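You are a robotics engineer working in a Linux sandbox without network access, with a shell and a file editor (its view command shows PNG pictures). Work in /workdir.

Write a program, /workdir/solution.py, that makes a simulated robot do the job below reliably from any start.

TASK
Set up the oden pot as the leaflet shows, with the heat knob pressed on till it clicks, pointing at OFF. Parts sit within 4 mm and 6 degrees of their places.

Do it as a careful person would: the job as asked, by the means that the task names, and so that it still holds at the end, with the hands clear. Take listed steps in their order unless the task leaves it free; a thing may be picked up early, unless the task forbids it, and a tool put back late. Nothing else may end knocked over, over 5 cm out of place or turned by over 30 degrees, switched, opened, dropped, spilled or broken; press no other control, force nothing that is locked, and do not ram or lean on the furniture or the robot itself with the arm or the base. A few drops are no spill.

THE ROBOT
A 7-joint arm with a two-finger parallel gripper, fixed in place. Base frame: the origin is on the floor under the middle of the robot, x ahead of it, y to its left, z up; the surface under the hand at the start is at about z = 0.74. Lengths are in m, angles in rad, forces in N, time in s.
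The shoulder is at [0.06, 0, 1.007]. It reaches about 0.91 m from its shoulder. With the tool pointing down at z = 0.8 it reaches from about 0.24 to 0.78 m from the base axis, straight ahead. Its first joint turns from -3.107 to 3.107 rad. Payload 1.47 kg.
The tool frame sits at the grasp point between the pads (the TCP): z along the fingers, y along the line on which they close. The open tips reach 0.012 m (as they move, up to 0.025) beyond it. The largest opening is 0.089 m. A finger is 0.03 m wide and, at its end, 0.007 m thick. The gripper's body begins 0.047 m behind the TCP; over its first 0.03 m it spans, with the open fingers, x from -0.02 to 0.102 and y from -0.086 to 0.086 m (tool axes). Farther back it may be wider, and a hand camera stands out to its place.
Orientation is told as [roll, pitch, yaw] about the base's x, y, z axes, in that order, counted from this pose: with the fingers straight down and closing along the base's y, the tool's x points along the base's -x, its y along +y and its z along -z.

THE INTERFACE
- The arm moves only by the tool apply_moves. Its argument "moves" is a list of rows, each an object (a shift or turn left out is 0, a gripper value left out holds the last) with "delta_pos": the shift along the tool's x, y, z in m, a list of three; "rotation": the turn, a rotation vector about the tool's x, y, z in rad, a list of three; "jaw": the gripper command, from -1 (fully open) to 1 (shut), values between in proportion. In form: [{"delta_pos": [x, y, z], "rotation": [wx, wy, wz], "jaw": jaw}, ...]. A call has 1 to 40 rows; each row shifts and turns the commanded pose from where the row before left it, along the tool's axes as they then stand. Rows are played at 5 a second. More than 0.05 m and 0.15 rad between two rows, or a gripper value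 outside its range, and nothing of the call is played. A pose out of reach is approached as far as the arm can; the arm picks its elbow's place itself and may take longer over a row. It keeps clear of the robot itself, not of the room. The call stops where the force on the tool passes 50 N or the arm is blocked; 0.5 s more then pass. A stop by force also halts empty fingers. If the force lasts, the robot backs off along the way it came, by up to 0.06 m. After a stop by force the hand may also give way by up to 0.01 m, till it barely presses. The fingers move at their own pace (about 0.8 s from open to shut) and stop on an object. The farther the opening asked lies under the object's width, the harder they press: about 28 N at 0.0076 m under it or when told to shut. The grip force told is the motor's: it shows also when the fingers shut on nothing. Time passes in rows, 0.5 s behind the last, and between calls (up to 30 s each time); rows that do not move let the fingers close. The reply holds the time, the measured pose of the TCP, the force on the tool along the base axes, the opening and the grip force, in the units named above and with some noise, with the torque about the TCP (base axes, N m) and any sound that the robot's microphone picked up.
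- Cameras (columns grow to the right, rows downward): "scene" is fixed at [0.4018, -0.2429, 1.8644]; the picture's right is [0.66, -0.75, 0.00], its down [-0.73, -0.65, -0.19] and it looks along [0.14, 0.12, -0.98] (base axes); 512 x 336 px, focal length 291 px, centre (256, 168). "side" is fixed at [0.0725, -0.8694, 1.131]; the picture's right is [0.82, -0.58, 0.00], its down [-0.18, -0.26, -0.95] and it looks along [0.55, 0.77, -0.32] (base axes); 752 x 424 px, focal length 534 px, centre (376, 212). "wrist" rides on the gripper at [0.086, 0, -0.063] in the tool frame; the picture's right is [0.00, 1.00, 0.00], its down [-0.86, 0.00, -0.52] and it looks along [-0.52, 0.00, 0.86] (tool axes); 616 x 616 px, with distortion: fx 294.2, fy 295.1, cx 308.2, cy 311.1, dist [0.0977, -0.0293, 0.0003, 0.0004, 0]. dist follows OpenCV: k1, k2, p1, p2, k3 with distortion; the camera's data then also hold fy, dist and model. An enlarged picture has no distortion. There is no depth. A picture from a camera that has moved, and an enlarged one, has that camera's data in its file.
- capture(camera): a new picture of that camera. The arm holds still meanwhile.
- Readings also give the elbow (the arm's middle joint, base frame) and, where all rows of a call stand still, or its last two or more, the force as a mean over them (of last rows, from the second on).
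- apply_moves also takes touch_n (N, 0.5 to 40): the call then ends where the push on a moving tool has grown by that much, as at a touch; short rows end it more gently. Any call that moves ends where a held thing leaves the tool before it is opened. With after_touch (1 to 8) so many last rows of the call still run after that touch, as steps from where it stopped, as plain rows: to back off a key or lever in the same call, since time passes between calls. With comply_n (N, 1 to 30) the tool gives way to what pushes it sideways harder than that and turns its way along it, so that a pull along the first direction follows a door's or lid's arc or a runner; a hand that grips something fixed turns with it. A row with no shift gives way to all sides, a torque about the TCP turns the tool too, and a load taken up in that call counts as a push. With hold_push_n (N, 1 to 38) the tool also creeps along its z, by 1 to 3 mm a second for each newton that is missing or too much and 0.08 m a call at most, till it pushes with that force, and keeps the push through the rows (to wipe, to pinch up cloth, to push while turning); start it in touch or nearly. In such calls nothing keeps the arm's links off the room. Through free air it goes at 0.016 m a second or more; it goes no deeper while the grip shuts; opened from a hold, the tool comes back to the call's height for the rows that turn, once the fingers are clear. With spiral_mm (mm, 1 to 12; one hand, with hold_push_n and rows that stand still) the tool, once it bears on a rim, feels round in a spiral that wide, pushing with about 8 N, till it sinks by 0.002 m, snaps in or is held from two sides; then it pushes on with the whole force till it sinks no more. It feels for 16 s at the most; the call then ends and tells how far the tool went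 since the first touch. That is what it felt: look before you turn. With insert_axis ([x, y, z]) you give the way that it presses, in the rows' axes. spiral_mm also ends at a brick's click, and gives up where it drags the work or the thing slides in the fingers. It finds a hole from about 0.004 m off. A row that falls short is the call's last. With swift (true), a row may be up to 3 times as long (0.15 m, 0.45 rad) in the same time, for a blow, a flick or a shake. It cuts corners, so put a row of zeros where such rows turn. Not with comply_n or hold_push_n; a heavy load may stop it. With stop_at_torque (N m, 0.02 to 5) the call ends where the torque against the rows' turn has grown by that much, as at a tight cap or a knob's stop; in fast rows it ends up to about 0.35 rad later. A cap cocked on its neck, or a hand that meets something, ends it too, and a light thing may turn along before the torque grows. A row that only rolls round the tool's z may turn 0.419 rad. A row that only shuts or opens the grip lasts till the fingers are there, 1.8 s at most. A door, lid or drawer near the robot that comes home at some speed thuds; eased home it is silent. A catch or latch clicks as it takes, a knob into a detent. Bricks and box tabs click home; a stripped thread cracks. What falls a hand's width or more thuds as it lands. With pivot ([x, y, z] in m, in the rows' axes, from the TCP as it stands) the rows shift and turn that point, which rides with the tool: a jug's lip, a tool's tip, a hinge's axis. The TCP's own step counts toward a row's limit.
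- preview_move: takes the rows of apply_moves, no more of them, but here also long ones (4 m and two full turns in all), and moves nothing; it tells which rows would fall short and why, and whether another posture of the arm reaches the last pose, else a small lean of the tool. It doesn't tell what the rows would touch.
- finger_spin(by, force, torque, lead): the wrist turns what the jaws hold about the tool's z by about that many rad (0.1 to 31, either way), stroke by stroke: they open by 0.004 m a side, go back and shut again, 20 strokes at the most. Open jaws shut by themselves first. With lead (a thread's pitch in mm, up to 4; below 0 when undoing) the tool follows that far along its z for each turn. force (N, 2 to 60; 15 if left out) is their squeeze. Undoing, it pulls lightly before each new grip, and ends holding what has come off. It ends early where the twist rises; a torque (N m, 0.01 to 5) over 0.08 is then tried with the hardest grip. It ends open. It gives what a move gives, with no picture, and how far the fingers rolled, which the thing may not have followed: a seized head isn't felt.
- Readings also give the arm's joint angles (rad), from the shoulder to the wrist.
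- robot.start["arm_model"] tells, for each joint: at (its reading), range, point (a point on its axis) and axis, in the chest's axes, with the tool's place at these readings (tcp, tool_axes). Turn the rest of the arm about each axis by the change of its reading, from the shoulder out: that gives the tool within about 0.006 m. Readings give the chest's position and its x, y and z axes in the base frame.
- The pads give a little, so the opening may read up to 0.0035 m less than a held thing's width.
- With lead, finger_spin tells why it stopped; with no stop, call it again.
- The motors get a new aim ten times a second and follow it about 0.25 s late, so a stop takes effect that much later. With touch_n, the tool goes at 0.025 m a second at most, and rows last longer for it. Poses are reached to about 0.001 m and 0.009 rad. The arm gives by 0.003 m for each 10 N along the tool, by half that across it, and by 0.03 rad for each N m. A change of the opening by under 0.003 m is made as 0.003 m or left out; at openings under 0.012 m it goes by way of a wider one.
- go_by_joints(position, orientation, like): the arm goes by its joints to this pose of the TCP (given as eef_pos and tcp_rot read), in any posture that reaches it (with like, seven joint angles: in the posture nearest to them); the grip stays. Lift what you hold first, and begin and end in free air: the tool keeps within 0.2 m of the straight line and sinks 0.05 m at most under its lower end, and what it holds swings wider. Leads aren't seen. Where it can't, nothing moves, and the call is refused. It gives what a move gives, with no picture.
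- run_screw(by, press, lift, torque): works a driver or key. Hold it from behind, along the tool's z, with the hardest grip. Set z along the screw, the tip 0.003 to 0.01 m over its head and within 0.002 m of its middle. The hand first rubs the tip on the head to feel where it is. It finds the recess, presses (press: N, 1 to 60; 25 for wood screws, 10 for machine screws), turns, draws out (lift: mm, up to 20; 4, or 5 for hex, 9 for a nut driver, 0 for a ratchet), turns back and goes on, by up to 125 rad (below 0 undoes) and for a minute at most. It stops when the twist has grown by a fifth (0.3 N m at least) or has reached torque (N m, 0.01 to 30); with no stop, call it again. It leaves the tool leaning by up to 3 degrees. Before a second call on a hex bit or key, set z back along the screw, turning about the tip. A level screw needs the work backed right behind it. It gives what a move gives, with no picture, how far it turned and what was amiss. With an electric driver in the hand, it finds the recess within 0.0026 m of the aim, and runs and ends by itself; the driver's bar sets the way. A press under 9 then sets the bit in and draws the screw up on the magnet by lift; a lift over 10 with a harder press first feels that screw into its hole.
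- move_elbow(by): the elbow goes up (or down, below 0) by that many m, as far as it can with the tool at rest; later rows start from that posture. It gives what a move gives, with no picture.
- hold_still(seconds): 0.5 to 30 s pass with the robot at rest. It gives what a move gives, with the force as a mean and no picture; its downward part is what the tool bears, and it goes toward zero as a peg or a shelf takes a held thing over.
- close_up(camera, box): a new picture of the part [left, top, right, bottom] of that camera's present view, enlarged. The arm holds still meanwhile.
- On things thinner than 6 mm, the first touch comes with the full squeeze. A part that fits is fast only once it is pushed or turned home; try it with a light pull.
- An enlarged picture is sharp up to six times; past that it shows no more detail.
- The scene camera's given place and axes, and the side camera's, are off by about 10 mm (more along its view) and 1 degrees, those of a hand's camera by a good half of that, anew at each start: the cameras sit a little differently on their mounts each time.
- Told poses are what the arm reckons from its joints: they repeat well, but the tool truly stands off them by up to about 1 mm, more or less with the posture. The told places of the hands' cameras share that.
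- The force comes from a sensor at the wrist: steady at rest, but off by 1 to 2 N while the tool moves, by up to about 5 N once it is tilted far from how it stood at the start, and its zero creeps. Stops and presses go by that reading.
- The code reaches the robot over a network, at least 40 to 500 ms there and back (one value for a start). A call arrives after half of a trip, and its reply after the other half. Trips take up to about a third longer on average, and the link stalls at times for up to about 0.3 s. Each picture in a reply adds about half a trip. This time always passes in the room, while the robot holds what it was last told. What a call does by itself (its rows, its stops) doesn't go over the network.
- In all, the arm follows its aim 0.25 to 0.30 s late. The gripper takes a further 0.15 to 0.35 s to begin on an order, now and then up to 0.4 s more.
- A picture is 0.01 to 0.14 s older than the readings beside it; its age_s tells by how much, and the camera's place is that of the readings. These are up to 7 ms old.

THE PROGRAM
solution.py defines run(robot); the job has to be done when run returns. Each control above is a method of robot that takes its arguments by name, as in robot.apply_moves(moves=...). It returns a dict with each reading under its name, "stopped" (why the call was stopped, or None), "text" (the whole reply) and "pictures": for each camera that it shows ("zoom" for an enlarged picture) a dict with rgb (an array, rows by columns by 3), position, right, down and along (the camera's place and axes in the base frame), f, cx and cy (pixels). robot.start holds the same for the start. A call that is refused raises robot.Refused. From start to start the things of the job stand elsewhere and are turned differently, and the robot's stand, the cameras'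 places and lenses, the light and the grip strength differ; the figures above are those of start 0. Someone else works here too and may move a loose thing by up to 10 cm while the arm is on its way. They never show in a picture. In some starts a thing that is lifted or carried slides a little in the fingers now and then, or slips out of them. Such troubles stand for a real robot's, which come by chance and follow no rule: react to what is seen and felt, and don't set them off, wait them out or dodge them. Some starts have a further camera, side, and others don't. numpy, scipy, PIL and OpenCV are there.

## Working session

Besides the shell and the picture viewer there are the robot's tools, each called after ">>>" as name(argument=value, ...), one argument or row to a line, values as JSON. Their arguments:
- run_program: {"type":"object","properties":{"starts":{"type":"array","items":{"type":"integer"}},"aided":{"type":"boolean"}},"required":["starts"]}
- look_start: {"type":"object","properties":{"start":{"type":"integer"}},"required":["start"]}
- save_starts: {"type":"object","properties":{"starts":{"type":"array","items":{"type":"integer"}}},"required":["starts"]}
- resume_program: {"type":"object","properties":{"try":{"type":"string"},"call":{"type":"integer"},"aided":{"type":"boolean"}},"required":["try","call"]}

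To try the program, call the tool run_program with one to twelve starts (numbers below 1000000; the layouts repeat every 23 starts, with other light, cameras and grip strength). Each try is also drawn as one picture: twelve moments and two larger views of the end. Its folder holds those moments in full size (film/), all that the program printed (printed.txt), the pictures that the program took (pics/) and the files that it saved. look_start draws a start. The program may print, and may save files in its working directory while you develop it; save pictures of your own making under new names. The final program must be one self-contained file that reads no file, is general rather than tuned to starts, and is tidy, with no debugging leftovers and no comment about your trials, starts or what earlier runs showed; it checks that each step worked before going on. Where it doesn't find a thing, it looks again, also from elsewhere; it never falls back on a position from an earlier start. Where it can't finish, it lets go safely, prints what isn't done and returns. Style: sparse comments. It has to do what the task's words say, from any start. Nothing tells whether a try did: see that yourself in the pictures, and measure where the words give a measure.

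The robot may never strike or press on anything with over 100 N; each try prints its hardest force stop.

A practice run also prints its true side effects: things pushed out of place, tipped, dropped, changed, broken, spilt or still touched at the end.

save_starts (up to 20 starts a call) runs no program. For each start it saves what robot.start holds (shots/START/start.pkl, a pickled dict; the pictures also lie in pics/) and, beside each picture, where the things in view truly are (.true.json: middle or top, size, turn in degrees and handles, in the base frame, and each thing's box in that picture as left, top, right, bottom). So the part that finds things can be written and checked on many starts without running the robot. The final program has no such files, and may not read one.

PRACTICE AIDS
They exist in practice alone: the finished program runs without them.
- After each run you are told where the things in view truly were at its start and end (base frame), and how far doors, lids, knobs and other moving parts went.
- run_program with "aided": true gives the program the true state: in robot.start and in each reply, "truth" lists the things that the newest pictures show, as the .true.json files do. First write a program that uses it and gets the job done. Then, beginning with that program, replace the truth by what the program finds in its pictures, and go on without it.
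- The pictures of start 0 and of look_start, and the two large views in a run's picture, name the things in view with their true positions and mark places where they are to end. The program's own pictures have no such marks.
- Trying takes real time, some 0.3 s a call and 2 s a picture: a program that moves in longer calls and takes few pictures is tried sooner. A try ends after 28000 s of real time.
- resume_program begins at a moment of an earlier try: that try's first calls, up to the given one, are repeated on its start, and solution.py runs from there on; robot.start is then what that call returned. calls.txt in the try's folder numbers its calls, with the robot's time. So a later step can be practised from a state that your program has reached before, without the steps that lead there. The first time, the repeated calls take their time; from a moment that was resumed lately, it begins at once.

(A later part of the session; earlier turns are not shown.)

```bash
cd /workdir/dev && cat src/g_job.py
```

```text
# ---------------------------------------------------------------- the scene

SEARCH_ORDER = (HEATER, LEAFLET, PAN, PIERCED, PLAIN, STAND, LONG, SHORT, BASKET, WARMER, MUSTARD, KNOB)
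THREE_SIDES = ((-1.5, 0.5, 0.0), (0.0, 0.2, 0.7), (1.5, 0.5, 0.0))  # heading, slant and lean


class Scene:
    """Knows where the things are, and moves the hand among them to look."""

    def __init__(self, robot):
        self.robot, self.arm, self.mount = robot, Arm(robot), np.zeros(6)
        self.heater, self.leaflet, self.stand = Thing(HEATER), Thing(LEAFLET), Thing(STAND)
        self.parts = [Thing(kind) for kind in (KNOB, PAN, LONG, SHORT, SHORT, BASKET, PIERCED, PLAIN, WARMER, MUSTARD)]
        self.knob, self.pan, *self.dividers, self.basket, self.pierced, self.plain, self.warmer, self.mustard = self.parts
        self.things = [self.heater, self.leaflet, self.stand] + self.parts
        self.held, self.grasp, self.fences = None, None, []
        self.shade, self.outline, self.spots = None, None, None

    def around(self, *left_out):
        return [thing for thing in self.things if thing.pose is not None and thing not in left_out]

    def relief(self, margin):
        """The heights to keep clear of; while a thing is missing, it may stand anywhere."""
        missing = [thing.kind.height for thing in self.parts if thing.pose is None]
        return Relief(self.around(self.held) + self.fences, margin, TABLE + max(missing, default=0))

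    # ---- moving

    def hand_points(self):
        points = [PALM] + [solid.skin(0.012) for solid in finger_solids(self.arm.width)]
        return np.vstack(points + ([apply(self.grasp.hold, self.held.kind.skin)] if self.held else []))

    def expect(self, stopped):
        """Makes sure that a move ran through, and that the hand still holds what it held."""
        if self.held:
            self.held.pose = self.arm.pose @ self.grasp.hold
            if self.arm.width < 0.4 * self.grasp.grip.width * MM or 'left the tool' in (self.arm.reply['stopped'] or ''):
                back = (self.grasp.tool - self.arm.pose)[:2, 3]
                self.held.pose = shifted(self.held.pose, *(unit(back) * min(np.linalg.norm(back), 0.05)))
                self.held.lose()
                self.held = None
                raise Trouble('it slipped out of the fingers')
        if stopped:
            raise Trouble(stopped)

    def travel(self, goal):
        """Goes to a pose, with a second try if a joint comes to its end on the way."""
        if abs(self.arm.joints[2]) > (1.3 if self.held else 0.9):
            self.unwind()
        if self.cross(goal):
            self.unwind()
            self.expect(self.cross(goal))

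    def unwind(self):
        """Brings the elbow back up, with the hand high over the table."""
        high = from_polar([0.5, to_polar(self.arm.aim)[1] / 2, TABLE + 0.42, 0, 0, 0])
        self.cross(high)
        note('unwind %s' % self.arm.joints, self.heater, None)
        if self.arm.pose[2, 3] < TABLE + 0.25 or not self.arm.jump(high):
            raise Trouble('the arm could not unwind')
        self.expect(None)

    def cross(self, goal):
        """Rises, crosses over everything near the robot, and comes down on the goal. Tells if it fell short."""
        arm, relief, points = self.arm, self.relief(0.025), self.hand_points()
        start, end = to_polar(arm.aim), to_polar(goal)
        height, clearance = min(start[2], end[2]), 0.03 if self.held else 0.018
        for _ in range(6):
            first, last = [state if state[2] >= height else to_polar(arm.within_reach(from_polar(np.r_[state[:2], height, state[3:]])))
                           for state in (start, end)]
            middle = [first, last]
            if abs(first[1] - last[1]) > 0.25 or abs(first[5] - last[5]) > 0.6:
                middle[1:1] = [np.r_[0.6, state[1:3], state[3:5] / 2, state[5]] for state in (first, last) if state[0] > 0.63]
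            gaps = [relief.gap(apply(T, points)) for T in [from_polar(first)] + spread(middle, 0.03)]
            for joints in [arm.solve(from_polar(state)) for state in middle]:
                gaps += [] if joints is None else [relief.gap(arm.link_points(joints))]
            if min(gaps) > clearance:
                break
            height += min(clearance + 0.003 - min(gaps), 0.1)
        stopped = arm.play(spread([start] + middle + [end], 0.032 if self.held else 0.046)) or arm.settle(goal)
        self.expect(None if stopped == FELL_SHORT else stopped)
        return stopped

    def viewpoint(self, point, distance, heading, slant=0.3, lean=0.0, side=0.0):
        """A free tool pose that has a point in view: slant is the line of sight's angle to the fingers."""
        relief, points = self.relief(0.025), self.hand_points()
        azimuth = to_polar(frame(point, DOWN))[1]
        options = product((0, 0.05, 0.1, 0.16, 0.24), (0, 0.1, -0.1, 0.2, -0.2, 0.3, 0.45, 0.6, 0.75, 0.9), (1, 0.5, 0), (0, 0.25))
        options = sorted(options, key=lambda o: 8 * o[0] + abs(o[1] - lean) + abs(heading) * (1 - o[2]) + 2 * o[3])
        for more, outward, share, ahead in options:
            sight = unit(np.array([-np.tan(slant - ahead), np.tan(side), 1]))
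            R = from_polar([0, azimuth, 0, 0, -outward, share * np.clip(heading, -2.3, 2.3)])[:3, :3]
            T = frame(point - R @ (CAMERA[:3, 3] + (distance + more) * sight), R)
            if 0.23 < to_polar(T)[0] < 0.7 + 0.08 * outward and relief.gap(apply(T, points)) > 0.025:
                joints = self.arm.solve(T)
                if joints is not None and joints[3] > 0.85 and joints[5] > 0.25:
                    return T
        raise Trouble('there is no place to look from')

    # ---- looking

    def capture(self):
        return View(self.robot.capture(camera='wrist')['pictures']['wrist'], self.mount, self.arm.pose, self.arm.width)

    def enlarge(self, view, thing):
        pixels = view.project(apply(thing.pose, thing.kind.skin))
        low, high = pixels.min(0).clip(0, view.size), pixels.max(0).clip(0, view.size)
        half = np.clip((high - low).max() / 2 + 15, 60, view.size.min() / 2)
        middle = ((low + high) / 2).clip(half, view.size - half)
        reply = self.robot.close_up(camera='wrist', box=[int(v) for v in np.r_[middle - half, middle + half]])
        return View(reply['pictures']['zoom'], self.mount, view.tool, view.width)

    def look_at(self, thing, heading, slant=0.3, lean=0.0):
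        """A wide and an enlarged view of a thing."""
        kind = thing.kind
        point = apply(thing.pose, [0, 0, kind.height * 0.8])
        self.travel(self.viewpoint(point, max(0.17, 2.1 * kind.radius), heading, slant, lean))
        view = self.capture()
        return [view, self.enlarge(view, thing)]

    def sweep(self, number):
        """Pictures of the whole table, from other places for each number."""
        views = []
        radius, height, lean, azimuths = ((0.5, 0.44, 0.45, (0.6, -0.1, -0.8)), (0.6, 0.38, 0.6, (-0.9, -0.45, 0.1, 0.5)),
                                          (0.4, 0.36, 0.3, (0.8, 0.25, -0.4, -1.0)))[number % 3]
        for azimuth in azimuths:
            T = from_polar([radius, azimuth, TABLE + height, 0, -lean, 0])
            if self.shade is not None or views or not self.arm.jump(T):
                self.travel(T)
            views.append(self.capture())
        return views

    def map_table(self, views):
        """Finds the table's colour and outline."""
        self.shade = table_shade(views)
        x, y = np.meshgrid(np.arange(0.1, 1.2, 0.012), np.arange(-0.95, 0.95, 0.012))
        spots = np.c_[x.ravel(), y.ravel(), np.full(x.size, TABLE)]
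        bare = np.any([view.clues(self.shade).besides([]).bare(spots) for view in views], axis=0)
        bare = cv2.morphologyEx(bare.reshape(x.shape).astype(np.uint8), cv2.MORPH_OPEN, np.ones((5, 5))).ravel() > 0
        if bare.sum() < 500:
            raise Trouble('the table is not in sight')
        self.outline = cv2.convexHull(spots[bare, :2].astype(np.float32))
        self.spots = np.array([spot for spot in spots if self.inset(spot) > 0 and np.hypot(*spot[:2]) < 1.05])
        corners = cv2.boxPoints(cv2.minAreaRect(self.outline))
        for a, b in zip(corners, np.roll(corners, -1, 0)):
            out = (a + b) / 2 - corners.mean(0)
            if abs(out[1]) > abs(out[0]):
                self.fences.append(Thing(FENCE, upright(*(a + b) / 2, TABLE, np.arctan2(out[1], out[0]))))

    def inset(self, spot):
        return cv2.pointPolygonTest(self.outline, (float(spot[0]), float(spot[1])), True)

    def find(self, kind, views, others, step=0.008):
        """Seeks a thing that stands on the table, or a divider in the stand."""
        if kind in (LONG, SHORT):
            if self.stand.pose is None:
                return NOTHING
            steps = [[x, y * MM, 0.01, roll, 0, 0] for x in np.arange(-0.04, 0.041, 0.004) for _, y in SLOTS for roll in (-0.07, 0, 0.07)]
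            return match(kind, self.stand.pose @ nudges(np.array(steps)), views, others, self.shade, SLOTTED, step=0.003)
        yaws = np.arange(-0.9, 0.9, 0.06) if kind is LEAFLET else None
        return match(kind, uprights(kind, self.spots, yaws), views, others, self.shade, step=step)

    def find_fallen(self, thing, views):
        """Seeks a thing in any pose, mostly near where it was last."""
        kind, others = thing.kind, self.around()
        near = (thing.last @ kind.middle)[:2, 3] + RANDOM.normal(size=(160000, 2)) * RANDOM.choice([0.03, 0.07, 0.14], (160000, 1))
        far = RANDOM.choice(self.spots, 60000)[:, :2] + RANDOM.uniform(-0.006, 0.006, (60000, 2))
        poses = tumbled(kind, np.vstack([near, far]), yaw_of(thing.last), Relief(others, 0.002))
        return match(kind, poses, views, others, self.shade, FREE, count=60)

    def find_rack(self, views):
        """Seeks the stand with all three dividers in it."""
        found = self.find(RACK, views, self.around(self.stand))
        note('find rack', self.stand, found)
        if found.score > 1 and found.quality > 0.5:
            self.stand.pose, self.stand.sure = found.pose, True
            for part, (_, y) in zip(self.dividers, SLOTS):
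                part.pose, part.sure = found.pose @ frame((0, y * MM, 0.01), turn([-0.07, 0, 0])), True

    def recognise(self, views):
        """Seeks all that is missing, the large things first."""
        for thing in sorted(self.things, key=lambda thing: SEARCH_ORDER.index(thing.kind)):
            if thing is self.stand and all(part.pose is None for part in self.dividers):
                self.find_rack(views)
            if thing.pose is None:
                found = self.find(thing.kind, views, self.around())
                note('find', thing, found)
                if thing in self.parts and thing.last is not None:
                    fallen = self.find_fallen(thing, views)
                    note('find fallen', thing, fallen)
                    found = fallen if fallen.score > 0.9 and fallen.merit() > found.merit() + 0.3 else found
                if found.score > 0.45 and found.quality > 0.3:
                    thing.pose, thing.sure = found.pose, found.score > 1.3

    def survey(self):
        views = self.sweep(0)
        self.map_table(views)
        for number in range(1, 5):
            found = self.find(HEATER, views[-4:], [], step=0.015)
            if found.score > 0.5:
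                self.heater.pose = found.pose
                self.leaflet.pose = self.find(LEAFLET, views[-4:], [], step=0.015).pose
                if self.calibrate():
                    break
            views = self.sweep(number)
        else:
            raise Trouble('the heater was not found')
        self.leaflet.lose()
        for number in (1, 2, None):
            self.recognise(views)
            if number is None or len(self.around()) == len(self.things):
                break
            views = self.sweep(number)

    def calibrate(self):
        """Looks at the heater from all round, to learn how the camera sits on the hand."""
        wide, enlarged, middle = [], [], apply(self.heater.pose, [0, 0, 0.06])
        for heading, distance, slant, side in ((-2.0, 0.3, 0.3, 0), (-1.0, 0.4, 0.1, 0.45), (0, 0.25, 0.55, 0),
                                               (0, 0.42, 0.3, -0.5), (1.0, 0.4, 0.0, 0), (2.0, 0.3, 0.3, 0)):
            self.travel(self.viewpoint(middle, distance, heading, slant, side=side))
            wide.append(self.capture())
            enlarged.append(self.enlarge(wide[-1], self.heater))
        found = fit_mount(self.heater.pose, wide, enlarged, self.shade)
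        note('mount %s' % (self.mount / MM), self.heater, found)
        if found.quality < 0.7:
            self.mount[:] = 0
            return False
        self.heater.pose = found.pose
        return True

    def square_heading(self, thing):
        """The heading nearest to outward from which a thing's long side lies across the picture."""
        return wrap(yaw_of(thing.pose) + PI / 2 - to_polar(upright(*thing.pose[:3, 3]) @ frame(R=DOWN))[1], PI)

    def refit(self, thing, views):
        """Takes up a small shift of a standing thing; tells the share of its edges that were seen."""
        pose, quality = polish(thing.kind, thing.pose, views, self.around(thing), LEVEL * [0.1, 0.1, 1, 1, 1, 0.03])
        note('refit', thing, Match(0, quality, pose))
        if quality > 0.4:
            thing.pose = pose
        return quality

    def move_pot(self, pose):
        """Takes a new pose for the heater, and the parts in it along."""
        change = pose @ inverse(self.heater.pose)
        for thing in [self.heater] + [part for part in self.parts if part.placed]:
            thing.pose = straight(change @ thing.pose)

    def follow_pot(self, views):
        """Measures the heater anew, and the part that guides the next ones; tells whether they were where they had been."""
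        pose, guide = self.heater.pose, self.pierced if self.plain.placed else self.pan
        pose, quality = fit(HEATER, pose, views, self.around(self.heater), (pose, LEVEL * [0.15, 0.15, 1, 1, 1, 0.05]))
        note('pot', self.heater, Match(0, quality, pose))
        if quality > 0.4:
            self.move_pot(pose)
        return max(quality, self.refit(guide, views) if guide.placed else 0) > 0.4

    def find_pot(self):
        """Looks for the heater where it is not as expected."""
        pot = [self.heater] + [part for part in self.parts if part.placed]
        for side in THREE_SIDES:
            views = self.look_at(self.heater, *side)
            if self.follow_pot(views):
                return
            found = match(joined(pot), scatter(HEATER, self.heater.pose, 0.108, 0.012), views[:1], self.around(*pot), self.shade, step=0.012)
            note('find pot', self.heater, found)
            if found.quality > 0.55:
                return self.move_pot(found.pose)
        raise Trouble('the heater was not found again')

    def measure(self, thing):
< truncated lines 274-474 >
...self.fences, 0 if thing.cramped else 0.002)

    def plan(self, thing):
        """A grasp, the place that it brings the thing to, and whether that is the thing's own."""
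        planner, kind = self.planner(thing), thing.kind
        if not kind.round or tilt_of(thing.pose) < 0.2:
            goals = variants(kind, self.place_of(thing))
            grasp, place = planner.transfer(thing, lambda _: goals)
            if grasp:
                return grasp, place, True
        grasp, place = planner.transfer(thing, self.free_places(thing, planner), rough=True)
        if grasp is None and tilt_of(thing.pose) > 0.2 and kind in (KNOB, BASKET, WARMER, MUSTARD):
            grasp, place = planner.transfer(thing, self.free_places(thing, planner, lying=True), rough=True)
        return grasp, place, False

    def plan_push(self, thing):
        """A push that brings a thing to where it can be taken, or nearer to there; None if there is no room for one."""
        pose, spots = thing.pose, np.array(self.free_spots(thing)).reshape(-1, 3)
        pushes = self.planner(thing).pushes(thing)
        pushes.sort(key=lambda push: np.linalg.norm(spots - (pose @ thing.kind.middle)[:3, 3] - push.shift, axis=1).min(initial=1)
                    + 0.4 * np.linalg.norm(push.shift))
        for push in pushes[:12]:
            thing.pose = shifted(pose, *push.shift)
            grasp, thing.pose = self.plan(thing)[0], pose
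            if grasp:
                return push
        return pushes[0] if pushes else None

    def push(self, thing, push):
        """Slides a thing along with the shut fingertips."""
        arm = self.arm
        note('push %s from %s %s' % (push.shift, to_polar(push.first), push.drag), thing, None)
        thing.past_pushes.append(push)
        arm.set_opening(0)
        self.travel(arm.within_reach(shifted(push.first, z=0.06)))
        arm.line(shifted(push.first, z=0.02))
        arm.line(shifted(push.first, z=-0.004), pace=0.004, touch_n=4)
        if arm.pose[2, 3] < push.first[2, 3] + (0.012 if push.drag else 0.004):
            arm.settle(shifted(arm.aim, z=0.0003))
            arm.line(shifted(arm.aim, *(push.last - push.first)[:3, 3]), pace=0.005, **{'hold_push_n': 4} if push.drag else {'touch_n': 10})
            arm.aim = frame(arm.pose[:3, 3], arm.aim[:3, :3])
            thing.pose = shifted(thing.pose, *(push.shift + (arm.aim - push.last)[:3, 3] * [1, 1, 0]))
            arm.line(shifted(arm.aim, *0.005 * (UP if push.drag else -unit(push.shift))))
        thing.failed_holds.clear()
        self.withdraw()

    def confirm(self, thing, grasp):
        """A last look before the fingers go down. Gives the tool pose for the thing as it now stands."""
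        views, others, kind = [self.capture()], self.around(thing), thing.kind
        freedom = (upright(*grasp.tool[:3, 3]), np.array([0.0015, 0.0015, 0.0003, 0.003, 0.003, 0.02]))
        pose, quality = fit(kind, thing.pose, views, others, freedom)
        note('confirm', thing, Match(0, quality, pose))
        if quality < 0.72 and tilt_of(pose) < 0.01:
            rival = match(kind, scatter(kind, thing.pose, 0.104, 0.008), views, others, self.shade, count=12)
            note('rival', thing, rival)
            if rival.quality > quality + 0.1 and np.linalg.norm(rival.pose[:3, 3] - pose[:3, 3]) > 0.002:
                thing.pose = rival.pose
                raise Trouble('it has been moved')
        if quality < 0.3:
            raise Trouble('it is no longer there')
        tool, thing.pose = pose @ inverse(thing.pose) @ grasp.tool, pose
        return frame(tool[:3, 3], about_z(wrap(yaw_of(tool @ inverse(grasp.tool))) * bool(kind.period)) @ grasp.tool[:3, :3])

    def take(self, thing, grasp):
        """Closes the fingers on a thing."""
        arm, grip, tool, way = self.arm, grasp.grip, grasp.tool, way_out(grasp.tool)
        arm.set_opening(grip.opening * MM)
        top = apply(thing.pose, thing.kind.skin)[:, 2].max()
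        tips = apply(tool, np.vstack([solid.corners for solid in finger_solids(arm.width)]))[:, 2].min()
        above = arm.within_reach(shifted(tool, *(way * (top - tips + 0.025 if way is UP else 0.05))))
        try:
            self.travel(above)
        except Trouble:
            thing.failed_holds.append(grasp.hold)
            raise
        if tilt_of(thing.pose) < 0.2:
            tool = self.confirm(thing, grasp)
            above = shifted(above, *(tool - grasp.tool)[:3, 3])
            arm.line(above)
        blocked = arm.line(shifted(tool, *(0.002 * way)), pace=0.01, touch_n=5)
        if not blocked and grip.side % PI:
            # A flat plate is taken with the fingertips just over what it lies on.
            arm.line(shifted(tool, z=-0.006), pace=0.004, touch_n=5)
            tool = frame(arm.pose[:3, 3] + UP * (tip_reach(grip.width * MM) - tip_reach(arm.width) + 0.0005), tool[:3, :3])
        if not blocked:
            arm.settle(tool)
            if abs(arm.set_opening(0) - grip.width * MM) < max(0.002, 0.1 * grip.width * MM):
                self.held, self.grasp = thing, grasp
                return
        thing.failed_holds.append(grasp.hold)
        arm.set_opening(grip.opening * MM)
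        arm.line(above, pace=0.015)
        raise Trouble('the fingers met something on the way' if blocked else 'the fingers did not close on it as they should')

    def pick(self, thing, grasp):
        self.take(thing, grasp)
        way = way_out(grasp.tool) if abs(grasp.tool[2, 1]) < 0.5 else UP
        self.expect(self.arm.line(shifted(self.arm.aim, *(0.015 * way)), pace=0.006))

    def check_hold(self, view):
        """Measures how the thing lies in the fingers, where the camera can tell."""
        thing, tool = self.held, view.tool
        if thing.kind not in (PAN, LONG, SHORT, BASKET):
            freedom, before = (tool @ PAD, np.array([0.002, 0.0005, 0.004, 0.004, 0.05, 0.01])), tool @ self.grasp.hold
            fits = [(*fit(thing.kind, shifted(before, z=-drop), [view], [], freedom, before, (0.003, 0.002, 0.0012, 0.0008, 0.0005)), drop)
                    for drop in (0, 0.003, 0.006, 0.01, 0.014)]
            pose, quality, _ = max(fits, key=lambda found: found[1] - 3 * found[2])
            note('hold', thing, Match(0, quality, pose))
            if quality > 0.45:
                thing.pose, self.grasp = pose, self.grasp._replace(hold=inverse(tool) @ pose)

    def over(self, thing, place):
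        """The tool pose that holds a thing just clear above a place."""
        lift = 0.022 - Relief(self.around(thing), 0.01).gap(apply(place, thing.kind.skin))
        return shifted(place @ inverse(self.grasp.hold), z=lift)

    def put(self, thing, place):
        """Sets the held thing in its own place; tells whether it went in."""
        for _ in range(2):
            self.travel(self.over(thing, place))
            view = self.capture()
            self.check_hold(view)
            if not self.follow_pot([view]):
                self.find_pot()
                self.travel(self.over(thing, self.nearest_place(thing, place)))
            place = self.nearest_place(thing, place)
            self.expect(self.arm.settle(self.over(thing, place)))
            if self.seat(thing, place):
                self.let_go()
                return True
        return False

    def put_aside(self, thing, place):
        self.travel(self.over(thing, place))
        self.check_hold(self.capture())
        self.expect(self.arm.settle(self.over(thing, place)))
        self.lower(place @ inverse(self.grasp.hold))
        self.let_go()

    def lower(self, tool):
        """Lowers the held thing until something bears it; tells how far the tool then is above a pose."""
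        arm, rest = self.arm, self.arm.feel()
        for _ in range(8):
            stopped = arm.line(shifted(tool, z=-0.004), pace=0.008, touch_n=3)
            self.expect(None)
            height = arm.pose[2, 3] - tool[2, 3]
            if not stopped or height < 0.0025:
                break
            self.expect(arm.line(shifted(arm.aim, z=-0.0015)))
            force = arm.feel() - rest
            note('lower h %.1f f %s' % (height / MM, force), self.held, None)
            if force[2] > 1.5:
                self.expect(arm.line(shifted(arm.aim, z=0.001)))
                break
        note('lowered h %.1f' % (height / MM), self.held, None)
        return height

    def seat(self, thing, place):
        """Lowers the held thing into a place. Where it catches on an edge, it feels round for the way in."""
        arm, tool = self.arm, place @ inverse(self.grasp.hold)
        slack = 0.021 if thing.kind in (PAN, LONG, SHORT, BASKET) else 0.0035
        for tries in range(3):
            if self.lower(tool) < slack:
                return True
            if tries < 2:
                arm.play([arm.aim] * 5, hold_push_n=6, spiral_mm=4, insert_axis=(-arm.aim[2, :3]).tolist())
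                note('spiral %s %s' % ((arm.pose[:3, 3] - tool[:3, 3]) / MM, arm.reply['text'][:260].replace('\n', ' ')), thing, None)
                self.expect(None)
                arm.aim, tool = frame(arm.pose[:3, 3], tool[:3, :3]), shifted(tool, *(arm.pose - tool)[:2, 3])
                self.expect(arm.line(shifted(arm.aim, z=0.001)))
        return False

    def let_go(self):
        arm = self.arm
        arm.set_opening(max(self.grasp.grip.opening * MM, arm.width))
        self.held = None
        if way_out(arm.aim) is not UP:
            arm.line(shifted(arm.aim, *(0.05 * way_out(arm.aim))), pace=0.012)
        self.withdraw()

    def withdraw(self):
        arm = self.arm
        gap = Relief(self.around(), 0.01).gap(apply(arm.aim, self.hand_points()))
        arm.line(arm.within_reach(shifted(arm.aim, z=max(0.0, 0.012 - gap))), pace=0.015)

    def true_up(self, thing):
        """Takes a part again where it sits, and moves it by what it is still off. Tells whether it is in its place."""
        for _ in range(3):
            place, twist = self.nearest_place(thing, thing.pose), -yaw_of(self.misfit(thing))
            shift = (place - thing.pose)[:2, 3] * (thing is not self.knob)
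            if np.hypot(np.linalg.norm(shift), twist * max(thing.kind.radius / 2, 0.03)) < 0.0013:
                break
            grasp = self.planner(thing).transfer(thing, lambda _: [place])[0]
            if grasp is None:
                break
            note('true up %s %.1f' % (shift / MM, np.degrees(twist)), thing, None)
            self.take(thing, grasp)
            axis = frame(thing.pose[:3, 3])
            goal = shifted(axis, *shift) @ frame(R=about_z(twist)) @ inverse(axis) @ self.arm.aim
            self.arm.line(goal, pace=0.001, **{'stop_at_torque': 0.3} if thing is self.knob else {})
            self.expect(None)
            self.let_go()
            if not self.sits(thing):
                return False
        return True

    def free_hand(self):
        """Sets down what the hand holds, and lifts the hand clear."""
        try:
            if self.held:
                for place in self.free_places(self.held, self.planner(self.held))(self.grasp):
                    self.put_aside(self.held, place)
        except Trouble as trouble:
            print(f'setting down: {trouble}')
        try:
            if self.held:
                self.lower(shifted(self.arm.aim, z=TABLE - self.arm.aim[2, 3]))
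                self.let_go()
            self.withdraw()
        except Trouble as trouble:
            print(f'letting go: {trouble}')

    # ---- the knob

    def press_knob(self):
        """Presses the knob home with the shut fingertips, until it clicks."""
        arm = self.arm
        top = apply(self.place_of(self.knob), [0, 0, 0.0195])
        arm.set_opening(0)
        T = frame(top + [0, 0, tip_reach(0)], from_polar(to_polar(arm.aim) * [1, 1, 1, 0, 0, 1])[:3, :3])
        self.travel(shifted(T, z=0.02))
        rest, push = arm.feel(), np.zeros(3)
        arm.line(shifted(T, z=-0.004), pace=0.005, touch_n=4)
        while not self.clicked() and push[2] < 46 and arm.aim[2, 3] > T[2, 3] - 0.025:
            step = np.r_[np.clip(push[:2] * 1e-4, -0.002, 0.002), -np.clip((47 - push[2]) * 2.5e-4, 0.0007, 0.004)]
            if arm.play([shifted(arm.aim, *step)] * 3):
                break
            push = np.array(arm.reply['force']) - rest
            note('press %s %s' % (push, (arm.pose[:3, 3] - T[:3, 3]) / MM), self.knob, None)
        arm.line(shifted(T, z=0.03), pace=0.008)

    def clicked(self):
        return any(word in sound for sound in self.arm.sounds for word in ('snap', 'click'))

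    def fasten_knob(self):
        for _ in range(2):
            if self.true_up(self.knob) and abs(yaw_of(self.misfit(self.knob))) < 0.06 and not self.clicked():
                self.press_knob()
                if not self.sits(self.knob):
                    return False
        return self.clicked() and abs(yaw_of(self.misfit(self.knob))) < 0.07

    # ---- the steps

    def advance(self, thing):
        """Brings a part one step nearer to its place; tells whether it is there."""
        self.study(thing)
        if not self.in_place(thing):
            grasp, place, final = self.plan(thing)
            push = self.plan_push(thing) if grasp is None or len(thing.failed_holds) > 2 else None
            if push:
                self.push(thing, push)
                return False
            if grasp is None:
                thing.lose()
                thing.tries, thing.cramped = thing.tries + 4, True
                raise Trouble('the hand cannot get at it')
            note('%s %s %s -> %s' % ('final' if final else 'fetch', np.array(grasp.grip, float), to_polar(grasp.tool), to_polar(place @ inverse(grasp.hold))), thing, None)
            self.pick(thing, grasp)
            self.arm.sounds.clear()
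            if not final:
                self.put_aside(thing, place)
                return False
            if not self.put(thing, place):
                raise Trouble('it does not go in')
            if not self.sits(thing):
                return False
        return self.fasten_knob() if thing is self.knob else thing.kind in (LONG, SHORT, MUSTARD) or self.true_up(thing)

    def set_up(self):
        self.survey()
        while self.pending():
            thing = self.pending()[0]
            thing.tries += 1
            if thing.tries > 20:
                raise Stuck(f'the {thing.kind.name} would not go into its place')
            try:
                thing.placed = self.advance(thing)
            except Trouble as trouble:
                note(f'TROUBLE {trouble}', thing, None)
                self.free_hand()

    def pending(self):
        return [part for part in self.parts if not part.placed]


def run(robot):
    job = Job(robot)
    try:
        job.set_up()
    except (Trouble, Stuck, robot.Refused) as reason:
        job.free_hand()
        print(f'not done ({reason}):', ', '.join(part.kind.name for part in job.pending()))
    job.capture()
```

```bash
cd /workdir/dev && sed -n 270,478p src/g_job.py
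```

```text
                return self.move_pot(found.pose)
        raise Trouble('the heater was not found again')

    def measure(self, thing):
        """Finds the exact pose of a thing that is about where it was expected. Gives the views, if it is there."""
        kind, pose, others = thing.kind, thing.pose, self.around(thing)
        standing = tilt_of(pose) < 0.08 and abs(pose[2, 3] - TABLE) < 0.005
        slotted = kind in (LONG, SHORT) and tilt_of(pose) < 0.16 and abs(pose[2, 3] - TABLE - 0.01) < 0.003
        if standing or slotted:
            views = self.look_at(thing, self.square_heading(thing) if kind in (LONG, SHORT, PAN) else 0)
            poses = (scatter(kind, upright(*pose[:2, 3], TABLE, yaw_of(pose)), 0.012) if standing else
                     shifted(pose, z=TABLE + 0.01 - pose[2, 3]) @ nudges(np.outer(np.arange(-12, 13), np.eye(6)[0]) * MM))
            found = match(kind, poses, views, others, self.shade, LEVEL if standing else SLOTTED, step=0.004, count=12)
            note('measure', thing, found)
            if found.quality > 0.45 and found.score + 2 * found.quality > 2.1:
                thing.pose, thing.sure = found.pose, True
                return views
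        views = [view for side in THREE_SIDES for view in self.look_at(thing, *side)]
        shakes = nudges(RANDOM.normal(size=(600, 6)) * [0.005, 0.005, 0.005, 0.1, 0.05, 2 if kind is KNOB else 0.05])
        found = match(kind, pose @ kind.middle @ shakes @ inverse(kind.middle), views[1::2], others, self.shade, FREE, 0.004, 12)
        note('measure free', thing, found)
        if found.quality > 0.4 and found.score + 2 * found.quality > 2.2:
            thing.pose, thing.sure = found.pose, True
            return views
        thing.lose()
        return None

    def seek(self, thing, number):
        """Looks for a missing thing: round where it was last, later all over the table."""
        self.arm.set_opening(0.089)
        if number > 1 and thing in self.dividers:
            # One divider may have been taken for another.
            for other in self.dividers:
                if not other.placed:
                    other.lose()
        if thing.last is None or number % 2:
            views = self.sweep(number)
        else:
            views, point = [], np.r_[(thing.last @ thing.kind.middle)[:2, 3], TABLE + 0.04]
            for heading, slant, lean in THREE_SIDES:
                self.travel(self.viewpoint(point, 0.32 + 0.04 * number, heading + 0.25 * number, 0.8 * slant, lean))
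                views.append(self.capture())
        self.doubt(views)
        self.recognise(views)
        if not thing.sure and not all([self.measure(other) for other in self.doubtful(thing) if other.pose is not None]):
            self.recognise(views)

    def in_sight(self, thing, views):
        near = [view for view in views if np.linalg.norm((view.told - thing.pose)[:3, 3]) < 0.55]
        return sum(len(view.shown(thing.kind, thing.pose, self.around(thing))) for view in near) > 0.3 * len(thing.kind.edges)

    def doubt(self, views):
        """Marks the loose things that the pictures do not show where they were."""
        for thing in self.around(self.heater, self.leaflet):
            kind, pose, others = thing.kind, thing.pose, self.around(thing)
            if not thing.placed and self.in_sight(thing, views):
                if fit(kind, pose, views, others, (pose, FREE / 8), spans=(0.004, 0.002, 0.001))[1] < 0.25:
                    note('doubted', thing, None)
                    thing.sure = False

    def doubtful(self, besides):
        return [thing for thing in [self.stand] + self.parts if not thing.sure and thing is not besides]

    def locate(self, thing, searches=5):
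        """Measures a thing, and seeks it if need be. Gives the views, or None if it is not found."""
        for number in range(searches + 1):
            views = thing.pose is not None and self.measure(thing)
            if views:
                return views
            if number < searches:
                self.seek(thing, number)
        return None

    def study(self, thing):
        """Measures a thing, and makes sure of the others. Gives the views."""
        for _ in range(2):
            views = self.locate(thing)
            if not views:
                raise Stuck(f'the {thing.kind.name} was not found')
            self.doubt(views[::2])
            for other in self.doubtful(thing):
                self.locate(other, 2)
            if thing.pose is not None:
                return views
        raise Trouble('it was lost from sight')


# ---------------------------------------------------------------- the job

PAD = frame((0, 0, 0.012))


class Job(Scene):
    """Takes the parts and sets them in their places."""

    # ---- places

    def place_of(self, thing):
        heater, kind = self.heater.pose, thing.kind
        if kind in (KNOB, PAN, MUSTARD):
            spot = {KNOB: (119, -45, 71), PAN: (-31, 0, 24), MUSTARD: (119, 42, 70)}[kind]
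            return heater @ frame(np.array(spot) * MM)
        if kind is WARMER:
            hole, spot = apply(self.pierced.pose, [-16.3 * MM, 39.3 * MM, 0]), apply(heater, [-103.6 * MM, 39.3 * MM, 0])
            return upright(*(hole[:2] + np.clip((spot - hole)[:2] / 2, -0.0007, 0.0007)), TABLE + 27.5 * MM)
        # The pan has some play. The dividers follow it fully, and the looser parts half way.
        share, middle = 1 if kind in (LONG, SHORT) else 0.5, self.place_of(self.pan)
        pan = middle @ upright(*share * (inverse(middle) @ self.pan.pose)[:2, 3], 0, share * yaw_of(self.misfit(self.pan)))
        if kind is SHORT:
            return pan @ upright((36.2 if thing is self.dividers[1] else -36.2) * MM, 0, 3.5 * MM, PI / 2)
        spot = {LONG: (0, 0, 3.5), BASKET: (72.3, -39.4, 3.5), PIERCED: (-56.3, 0, 65), PLAIN: (56.3, 0, 65)}[kind]
        return pan @ frame(np.array(spot) * MM)

    def nearest_place(self, thing, pose):
        """The thing's place, turned as near to a pose as it may be."""
        place, period = self.place_of(thing), thing.kind.period
        twist = yaw_of(pose) - yaw_of(place)
        return place @ frame(R=about_z(twist - (wrap(twist, period) if period else 0)))

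    def misfit(self, thing):
        return inverse(self.nearest_place(thing, thing.pose)) @ thing.pose

    def in_place(self, thing):
        error = self.misfit(thing)
        note('error %s %.1f' % (error[:3, 3] / MM, np.degrees(yaw_of(error))), thing, None)
        return (np.linalg.norm(error[:2, 3]) < 0.0035 and abs(error[2, 3]) < 0.003
                and tilt_of(error) < 0.08 and abs(yaw_of(error)) < (0.3 if thing is self.knob else 0.07))

    def sits(self, thing):
        """Looks at the pot and tells whether the thing is in its place."""
        kind, views = thing.kind, self.look_at(self.heater, self.square_heading(self.heater))
        if self.follow_pot(views):
            self.review(views[1:], thing)
        place = self.nearest_place(thing, thing.pose)
        views, others = [views[0], self.enlarge(views[0], Thing(kind, place))], self.around(thing)
        level, quality = polish(kind, place, views, others, LEVEL / 4)
        free = fit(kind, level, views, others, (level @ kind.middle, FREE / 4))
        note('check free %.2f' % free[1], thing, Match(0, quality, level))
        if quality > max(0.5, free[1] - 0.1):
            thing.pose = level
            if self.in_place(thing):
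                return True
        self.follow_pot(self.study(thing)[::2])
        return self.in_place(thing)

    def review(self, views, newest):
        """Reopens the step of a part that has been pushed from its place, unless another part keeps it there."""
        for part, cover in ((self.basket, self.plain), (self.pierced, self.warmer), (self.plain, None), (self.warmer, None), (self.mustard, None)):
            if part.placed and self.in_sight(part, views):
                kept = self.refit(part, views) > 0.3 and self.in_place(part)
                part.placed = kept or (cover is not None and (cover is newest or cover.placed))
                if not part.placed:
                    note('REOPENED', part, None)

    def perches(self, kind):
        """Poses in which a divider lies across a corner of the pan, with an edge free to be taken by its faces."""
        poses = []
        for x, y, twist, shift, roll, end in product((1, -1), (1, -1), (0, 0.3, -0.3), (15, -15), (1, -1), (0, PI)):
            corner = self.pan.pose @ upright(0.11 * x, 0.08 * y, 0.0715, np.arctan2(y, x))
            middle = corner @ upright(-0.032, shift * MM, 0, PI / 2 + twist + end)
            poses.append(middle @ inverse(kind.middle) @ kind.rolled(roll * PI / 2))
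        return poses

    def free_spots(self, thing):
        """Bare spots on the table within easy reach, the nearest first."""
        room = (thing.kind.height / 2 if thing.kind is WARMER else thing.kind.radius) + 0.03
        relief = Relief(self.around(thing), room)
        spots = [from_polar([radius, azimuth, TABLE, 0, 0, 0])[:3, 3]
                 for radius in np.arange(0.36, 0.66, 0.03) for azimuth in np.arange(-1.2, 1.2, 0.06)]
        spots = [spot for spot in spots if relief.gap(spot[None]) > -0.001 and self.inset(spot) > room]
        return sorted(spots, key=lambda spot: np.linalg.norm(spot - thing.pose[:3, 3]))

    def free_places(self, thing, planner, lying=False):
        """Where a grasp could stand or lay a thing, so that it is easier to take from there."""
        kind, spots = thing.kind, self.free_spots(thing)
        poses = [upright(*spot, yaw) for spot in spots[:15] + spots[15::4] for yaw in np.arange(16) * PI / 8]
        options = np.array(poses + (self.perches(kind) if kind in (LONG, SHORT) else [])).reshape(-1, 4, 4)
        goals, verdicts = variants(kind, self.place_of(thing)), {}

        def easy(number, place):
            if number not in verdicts:
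                onward = poses[number // 16 * 16:][:16] if lying else goals
                limit = 2.3 if lying else 4.5 if number >= len(poses) else 1.0
                verdicts[number] = planner.transfer(Thing(kind, place), lambda _: onward, lying, limit)[0]
            return verdicts[number]

        def places(grasp):
            candidates = options
            if lying:
                # Laid down by a quarter turn about the closing line, with its top along x.
                line = grasp.hold[1, :3] * np.sign(np.cross(grasp.hold[1, :3], UP) @ -grasp.hold[2, :3])
                R = np.array([UP, -line, np.cross(UP, -line)])
                candidates = options @ frame((0, 0, grasp.grip.width * MM / 2), R) @ inverse(kind.middle)
            tools = candidates @ inverse(grasp.hold)
            costs = 4 * np.linalg.norm(tools[:, :3, 3] - grasp.tool[:3, 3], axis=1) - (tools[:, :3, :3] * grasp.tool[:3, :3]).sum((1, 2)) / 4
            for number in np.argsort(costs):
                if verdicts.get(number, True) and planner.strain(tools[number], grasp.grip) is not None and easy(number, candidates[number]):
                    return [candidates[number]]
            return []
        return places

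    # ---- handling

    def planner(self, thing):
        return Planner(self.arm, self.around(thing) + self.fences, 0 if thing.cramped else 0.002)

    def plan(self, thing):
        """A grasp, the place that it brings the thing to, and whether that is the thing's own."""
        planner, kind = self.planner(thing), thing.kind
```

```bash
cd /workdir/dev && cat src/d_view.py src/e_plan.py
```

```text
# ---------------------------------------------------------------- pictures

CAMERA = frame((0.0862, 0, -0.0631), np.array([[0, 1, 0], [-0.8556, 0, -0.5177], [-0.5177, 0, 0.8556]]).T)
BINS = 8
WIDE = (0.007, 0.005, 0.003, 0.002, 0.001)


def nudge(step):
    return frame(step[:3], turn(step[3:]))


class View:
    """A picture of the hand camera. The mount correction is shared by all views and changes in place."""

    def __init__(self, picture, mount, tool, width):
        self.mount, self.tool, self.width = mount, tool, width
        axes = np.array([picture['right'], picture['down'], picture['along']]).T
        self.told = frame(apply(tool, CAMERA[:3, 3]), Rotation.from_matrix(axes).as_matrix())
        self.lens = np.array([[picture['f'], 0, picture['cx'] - 0.5],
                              [0, picture.get('fy', picture['f']), picture['cy'] - 0.5], [0, 0, 1]])
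        self.rgb = np.ascontiguousarray(picture['rgb'])
        if picture.get('dist') is not None:
            bent, self.lens = self.lens, self.lens @ np.diag([1.06, 1.06, 1])
            maps = cv2.initUndistortRectifyMap(bent, np.array(picture['dist'], float), None, self.lens,
                                               self.rgb.shape[1::-1], cv2.CV_32FC1)
            self.rgb = cv2.remap(self.rgb, *maps, cv2.INTER_CUBIC, borderMode=cv2.BORDER_REPLICATE)
        self.size = np.array(self.rgb.shape[1::-1])
        self.image = cv2.GaussianBlur(np.sqrt(self.rgb.astype(np.float32) + 8), (0, 0), 0.8)
        self.cached = None

    def clues(self, table):
        self.cached = self.cached or Clues(self, table)
        return self.cached

    def camera(self):
        return self.told @ nudge(self.mount)

    def matrix(self):
        return self.lens @ inverse(self.camera())[:3]

    def project(self, points):
        matrix = self.matrix()
        pixels = points @ matrix[:, :3].T + matrix[:, 3]
        return pixels[..., :2] / np.maximum(pixels[..., 2:], 0.01)

    def shown(self, kind, pose, others):
        """The edge points of a thing that nothing hides in this picture."""
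        eye = self.camera()[:3, 3]
        edges = kind.edges[facing(kind.edges, apply(inverse(pose), eye))]
        pixels = self.project(apply(pose, edges[:, :3]))
        edges = edges[((pixels > 6) & (pixels < self.size - 6)).all(1)]
        covers = [(pose, kind.solids, -0.001), (self.tool, finger_solids(self.width), 0.001)]
        for place, solids, margin in covers + [(other.pose, other.kind.solids, 0.0005) for other in others]:
            there, points = apply(inverse(place), eye), apply(inverse(place) @ pose, edges[:, :3])
            edges = edges[~np.any([solid.hides(there, points, margin) for solid in solids], axis=0)]
        return edges

    def trace(self, edges, pose, span):
        """Seeks each edge across its course. Gives the planes of sight through the finds, and their contrast."""
        points = apply(pose, edges[:, :3])
        pixels = self.project(points)
        course = unit(self.project(points + 1e-4 * edges[:, 3:6] @ pose[:3, :3].T) - pixels)
        across = course[:, ::-1] * [1, -1]
        reach = np.clip(span * self.lens[0, 0] / apply(inverse(self.camera()), points)[:, 2], 1.5, 24)[:, None]
        steps = np.arange(-np.ceil(reach.max()) - 2, np.ceil(reach.max()) + 2.1, 0.5)
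        grid = (pixels[:, None, None] + steps[:, None, None] * across[:, None, None]
                + np.arange(-2, 3)[:, None] * course[:, None, None]).astype(np.float32).reshape(len(points), -1, 2)
        profile = cv2.remap(self.image, grid[..., 0], grid[..., 1], cv2.INTER_LINEAR, borderMode=cv2.BORDER_REPLICATE)
        profile = profile.reshape(len(points), -1, 5, 3).mean(2)
        slope = np.linalg.norm(profile[:, 2:] - profile[:, :-2], axis=2)
        left, middle, right, steps = slope[:, :-2], slope[:, 1:-1], slope[:, 2:], steps[2:-2]
        merit = ((middle >= left) & (middle > right)) * middle / (middle + 1) * np.exp(-(steps / reach) ** 2) * (abs(steps) <= reach)
        best = np.arange(len(points)), merit.argmax(1)
        offset = steps[best[1]] + 0.25 * (left - right)[best] / np.minimum((left - 2 * middle + right)[best], -1e-6)
        lines = np.c_[across, -(across * pixels).sum(1) - offset]
        return unit(lines @ self.lens), middle[best] * (merit[best] > 0)


Sight = namedtuple('Sight', 'view points planes contrast')


def sights_of(kind, pose, views, others, span):
    shown = [(view, view.shown(kind, pose, others)) for view in views]
    return [Sight(view, edges[:, :3], *view.trace(edges, pose, span)) for view, edges in shown if len(edges) > 5]


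def misses(sight, pose):
    """How far the model's points lie from the edges found, and how far they may."""
    local = apply(inverse(sight.view.camera()) @ pose, sight.points)
    return (local * sight.planes).sum(1), 0.0002 + 0.5 * local[:, 2] / sight.view.lens[0, 0], local


def adjust(pose, sights, prior, freedom, span, mount_freedom=None):
    """Moves a pose onto the edges found. freedom is a frame and the six spreads of the prior in it."""
    axes, spreads = freedom
    for _ in range(5):
        away = inverse(axes) @ pose @ inverse(prior) @ axes
        weights = 1 / np.r_[spreads, np.full(6, 1e-9) if mount_freedom is None else mount_freedom] ** 2
        normal = np.diag(weights)
        pull = -weights * np.r_[away[:3, 3], rotvec(away), sights[0].view.mount * (mount_freedom is not None)]
        for sight in sights:
            miss, noise, local = misses(sight, pose)
            to_axes = inverse(axes) @ sight.view.camera()
            planes = sight.planes @ to_axes[:3, :3].T
            slopes = np.c_[planes, np.cross(apply(to_axes, local), planes), -sight.planes, np.cross(sight.planes, local)]
            trust = np.clip(sight.contrast / 0.5 - 0.3, 0, 1) / (1 + (miss / (0.6 * noise + 0.2 * span)) ** 2) ** 2
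            trust *= min(1, 40 / len(miss)) / noise ** 2
            normal += slopes.T @ (trust[:, None] * slopes)
            pull -= slopes.T @ (trust * miss)
        step = np.linalg.solve(normal, pull)
        pose = axes @ nudge(step[:6]) @ inverse(axes) @ pose
        if mount_freedom is not None:
            sights[0].view.mount += step[6:]
    return straight(pose)


def fit(kind, pose, views, others, freedom, prior=None, spans=(0.003, 0.002, 0.0012, 0.0008), mount_freedom=None):
    """The pose that best matches the edges, and the share of the visible edges that it explains."""
    prior = pose if prior is None else prior
    for span in spans:
        sights = sights_of(kind, pose, views, others, span)
        if not sights:
            return pose, 0.0
        pose = adjust(pose, sights, prior, freedom, span, mount_freedom)
    hits = [(abs(miss) < 1.5 * noise) & (sight.contrast > 0.3) for sight in sights for miss, noise, _ in [misses(sight, pose)]]
    return pose, np.concatenate(hits).sum() / (sum(map(len, hits)) + 10)



def polish(kind, pose, views, others, spreads):
    """Fits a pose that is nearly right, from several starts: the two edges of a thin wall are easily mixed up."""
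    steps = [0] if kind in (LONG, SHORT) else [0, 0.0018, -0.0018]
    fits = [fit(kind, pose @ frame((x, y, 0)), views, others, (pose, spreads), pose, (0.0015, 0.001, 0.0008))
            for x, y in product(steps, repeat=2)]
    return max(fits, key=lambda found: found[1] - 25 * np.linalg.norm((found[0] - pose)[:3, 3]))

# ---------------------------------------------------------------- planning

class Relief:
    """The height of everything on the table, swollen by a margin."""
    CELL, ORIGIN, SHAPE = 0.002, np.array([-0.3, -1.0]), (1000, 750)

    def __init__(self, things, margin, floor=TABLE):
        self.heights = np.full(self.SHAPE, floor, np.float32)
        for pose, solid in [(thing.pose, solid) for thing in things for solid in thing.kind.solids]:
            corners, mask = apply(pose, solid.corners), np.zeros(self.SHAPE, np.uint8)
            cv2.fillConvexPoly(mask, cv2.convexHull(np.round((corners[:, :2] - self.ORIGIN) / self.CELL).astype(np.int32)), 1)
            left, top, width, height = cv2.boundingRect(mask)
            window = np.s_[top:top + height, left:left + width]
            y, x = np.mgrid[window] * self.CELL + self.ORIGIN[::-1, None, None]
            roof = np.full(x.shape, corners[:, 2].max())
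            for a, b, c, d in solid.planes @ inverse(pose):
                if c > 0.3:
                    roof = np.minimum(roof, -(a * x + b * y + d) / c)
            self.heights[window] = np.maximum(self.heights[window], roof * mask[window])
        size = 2 * int(round(margin / self.CELL)) + 1
        self.heights = cv2.dilate(self.heights, cv2.getStructuringElement(cv2.MORPH_ELLIPSE, (size, size)))

    def under(self, points):
        cells = np.clip(np.round((points[..., :2] - self.ORIGIN) / self.CELL).astype(int), 0, np.array(self.SHAPE[::-1]) - 1)
        return self.heights[cells[..., 1], cells[..., 0]]

    def gap(self, points):
        """The least height of the points over what lies under them."""
        return (points[..., 2] - self.under(points)).min(-1)


Grasp = namedtuple('Grasp', 'cost grip tool hold')  # hold: the thing's pose in the tool's frame
Push = namedtuple('Push', 'shift first last drag')
SHUT = Grip(0, 0, None, 0, 0, 0)
SHUT_HAND = np.vstack([PALM] + [solid.skin(0.005) for solid in finger_solids(0)])


def grasp_in(grip, heading, tilt, roll):
    """The tool's pose in the frame of a grip; a tilt raises the camera's side."""
    flat, sign = about_z(heading), np.copysign(0.015, tilt)
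    R = flat @ turn([roll, 0, 0]) @ turn([0, -tilt, 0]) @ DOWN
    depth = grip.width / 125 * np.sin(tilt) ** 2 - np.cos(tilt) ** 2
    corner = np.array([grip.x, grip.y, grip.floor]) * MM + flat @ [sign * depth, 0.012 * roll, 0]
    return frame(corner + R @ [sign, 0, -tip_reach(grip.width * MM)], R)


def grasps(thing, rough):
    """Ways to take a thing, the most natural first."""
    kind, pose, found = thing.kind, thing.pose, []
    fallen, rolls = tilt_of(pose) > 0.2, [0.0]
    if kind in (LONG, SHORT) and tilt_of(pose) < 0.1:
        pose, rolls = upright(*pose[:3, 3], yaw_of(pose)), [0.0, 0.035, -0.035, 0.07, -0.07]
    for grip in kind.grips:
        base = pose @ kind.rolled(grip.side)
        pinch = grip.side % PI > 0
        if (grip.rough and not rough) or base[2, 2] < (0.93 if pinch else -0.5):
            continue
        tilts = np.arange(5) / 10 if not rough else [0.0] if pinch else np.arange(-16, 17) / 10 if fallen else np.arange(11) / 10
        if grip.across is not None:
            headings = grip.across + np.array([PI, -PI]) / 2
        elif tilt_of(base) > 0.2:
            headings = np.arctan2(base[2, 1], base[2, 0]) + np.add.outer([0, PI], np.arange(-3, 4) * 0.12).ravel()
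        else:
            headings = to_polar(base @ frame(R=DOWN))[1] - yaw_of(base) + np.arange(24) * PI / 12
        skews = np.linspace(-grip.slack, grip.slack, 7) if grip.slack else [0.0]
        pivot = frame(np.array([grip.x, grip.y, 0]) * MM)
        for heading, tilt, roll, skew in product(headings, tilts, rolls, skews):
            tool = base @ pivot @ frame(R=about_z(skew)) @ inverse(pivot) @ grasp_in(grip, heading, tilt, roll)
            hold = inverse(kind.rolled(grip.side) @ grasp_in(grip, heading, tilt, 0.0))
            x, y, z = apply(hold, kind.skin).T
            if tool[2, 2] > 0.05 or np.any((z < -0.043) & (x > -0.05) & (x < 0.11) & (abs(y) < 0.09)):
                continue
            swing = abs(to_polar(tool)[5])
            cost = abs(tilt) + np.arccos(-tool[2, 2].clip(-1, 1)) + 5 * abs(roll) + abs(skew) + abs(grip.x) / 60
            cost += abs(tool[2, 1]) * kind.round
            if swing < 2.7 and not any(np.allclose(hold, failed) for failed in thing.failed_holds):
                found.append(Grasp(cost + 0.03 * swing ** 3 + grip.rough, grip, tool, hold))
    return sorted(found, key=lambda grasp: grasp.cost)


def way_out(tool):
    """The direction in which open fingers leave what is between them."""
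    slope = tool[2, 1]
    return UP if abs(slope) < 0.09 else unit(UP - slope * tool[:3, 1]) if abs(slope) < 0.5 else -tool[:3, 2]


class Planner:
    """Checks hand poses against the things round one thing."""

    def __init__(self, arm, others, margin):
        self.arm, self.fingers = arm, {}
        self.tight, self.roomy = Relief(others, margin), Relief(others, 0.01)

    def strain(self, tool, grip):
        """What it costs to have the hand at a pose, opening and closing; None where it cannot be there."""
        if grip not in self.fingers:
            self.fingers[grip] = np.vstack([solid.skin(0.005) for width in (grip.width, grip.opening)
                                            for solid in finger_solids(width * MM)])
        way = way_out(tool)
        path = [tool] if way is UP else [shifted(tool, *(way * back)) for back in (0, 0.017, 0.034, 0.05)]
        for T in path:
            if T[2, 2] > 0.05 or self.roomy.gap(apply(T, PALM)) < 0.005 or self.tight.gap(apply(T, self.fingers[grip])) < 0.001:
                return None
        joints = self.arm.solve(tool)
        if joints is None or self.arm.solve(shifted(path[-1], z=0.015)) is None:
            return None
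        if self.roomy.gap(self.arm.link_points(joints)) < 0.005:
            return None
        return 0.03 * abs(joints[6]) ** 3 + 0.3 * (self.roomy.gap(apply(tool, self.fingers[grip])) < 0.001)

    def transfer(self, thing, places, rough=False, limit=np.inf):
        """The best grasp and the place among those given that it can bring the thing to."""
        best = (limit, None, None)
        for grasp in grasps(thing, rough):
            if grasp.cost >= best[0]:
                break
            pick = self.strain(grasp.tool, grasp.grip)
            if pick is None:
                continue
            for place in places(grasp):
                put = self.strain(place @ inverse(grasp.hold), grasp.grip)
                if put is not None and grasp.cost + pick + put < best[0]:
                    best = (grasp.cost + pick + put, grasp, place)
        return best[1:]

    def pushes(self, thing):
        """Ways to slide a thing along without meeting another."""
        skin = apply(inverse(thing.kind.middle), thing.kind.skin)
        points = apply(thing.pose @ thing.kind.middle, skin * np.maximum(1 - 0.005 / skin.max(0), 0))
        outline = Relief([thing], 0.006, floor=0)
        axis = thing.pose[:3, 2 if thing.kind.round else 0]
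        least, found = min(self.tight.gap(points), 0) - 0.002, []
        plate = thing.kind in (LONG, SHORT) and abs(thing.pose[2, 1]) > 0.8
        for angle, length in product(np.arctan2(axis[1], axis[0]) + np.arange(8) * PI / 4, (0.02, 0.04, 0.07, 0.11)):
            way, aside = about_z(angle).T[:2]
            if self.tight.gap(points + along(0 * way, length * way, 0.004)[:, None]).min() > least:
                flats, middle, shift = [about_z(angle + twist) for twist in np.arange(4) * PI / 2], points.mean(0), length * way
                drags = (self.drag(middle + ahead * axis * np.sign(axis @ way), shift, turn(lean * aside) @ flat @ DOWN)
                         for lean, ahead, flat in product((0, 0.3, 0.6), (0, 0.03, 0.055), flats) if plate)
                shoves = (self.shove(thing, outline, middle + offset * aside, shift, flat) for offset, flat in product((0, 0.01, -0.01), flats))
                found += islice((push for push in chain(drags, shoves) if push and not repeats(push, thing.past_pushes)), 1)
        return found

    def drag(self, spot, shift, R):
        """The fingertips bear on a plate and draw it along."""
        first = frame(spot - R[:, 2] * tip_reach(0), R)
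        first = shifted(first, z=spot[2] + 0.0015 - apply(first, SHUT_HAND)[:, 2].min())
        if all(self.strain(shifted(first, *step), SHUT) is not None for step in along(0 * shift, shift, 0.02)):
            return Push(shift, first, shifted(first, *shift), True)
        return None

    def shove(self, thing, outline, spot, shift, flat):
        """The fingertips push from behind, as low as they can, along a line through a spot."""
        way = unit(shift)
        for lean in np.arange(0, 1.1, 0.2):
            R = from_polar(to_polar(frame(spot, flat @ DOWN)) - [0, 0, 0, 0, lean, 0])[:3, :3]
            first = frame(spot - R[:, 2] * tip_reach(0), R)
            first = shifted(first, z=TABLE - apply(first, SHUT_HAND)[:, 2].min())
            while outline.gap(apply(first, SHUT_HAND)) < 0:
                first = shifted(first, *(-0.003 * way))
            steps = along(0 * way, shift + 0.016 * way, 0.004)
            first = shifted(first, z=0.0012 - self.tight.gap(apply(first, SHUT_HAND) + steps[:, None]).min())
            for step in steps[:5]:
                if thing.meets(apply(first, SHUT_HAND) + step):
                    last = shifted(first, *(step + shift))
                    if all(self.strain(T, SHUT) is not None for T in (first, last)):
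                        return Push(shift, first, last, False)
                    break
        return None


def repeats(push, past):
    return sum(unit(push.shift) @ unit(old.shift) > 0.9 and np.linalg.norm((push.first - old.first)[:3, 3]) < 0.015 for old in past) > 1


def variants(kind, pose):
    """The poses that count as the same for a thing of this kind."""
    return [pose @ frame(R=about_z(a)) for a in np.arange(0, 2 * PI - 0.01, kind.period or PI / 6)]
```

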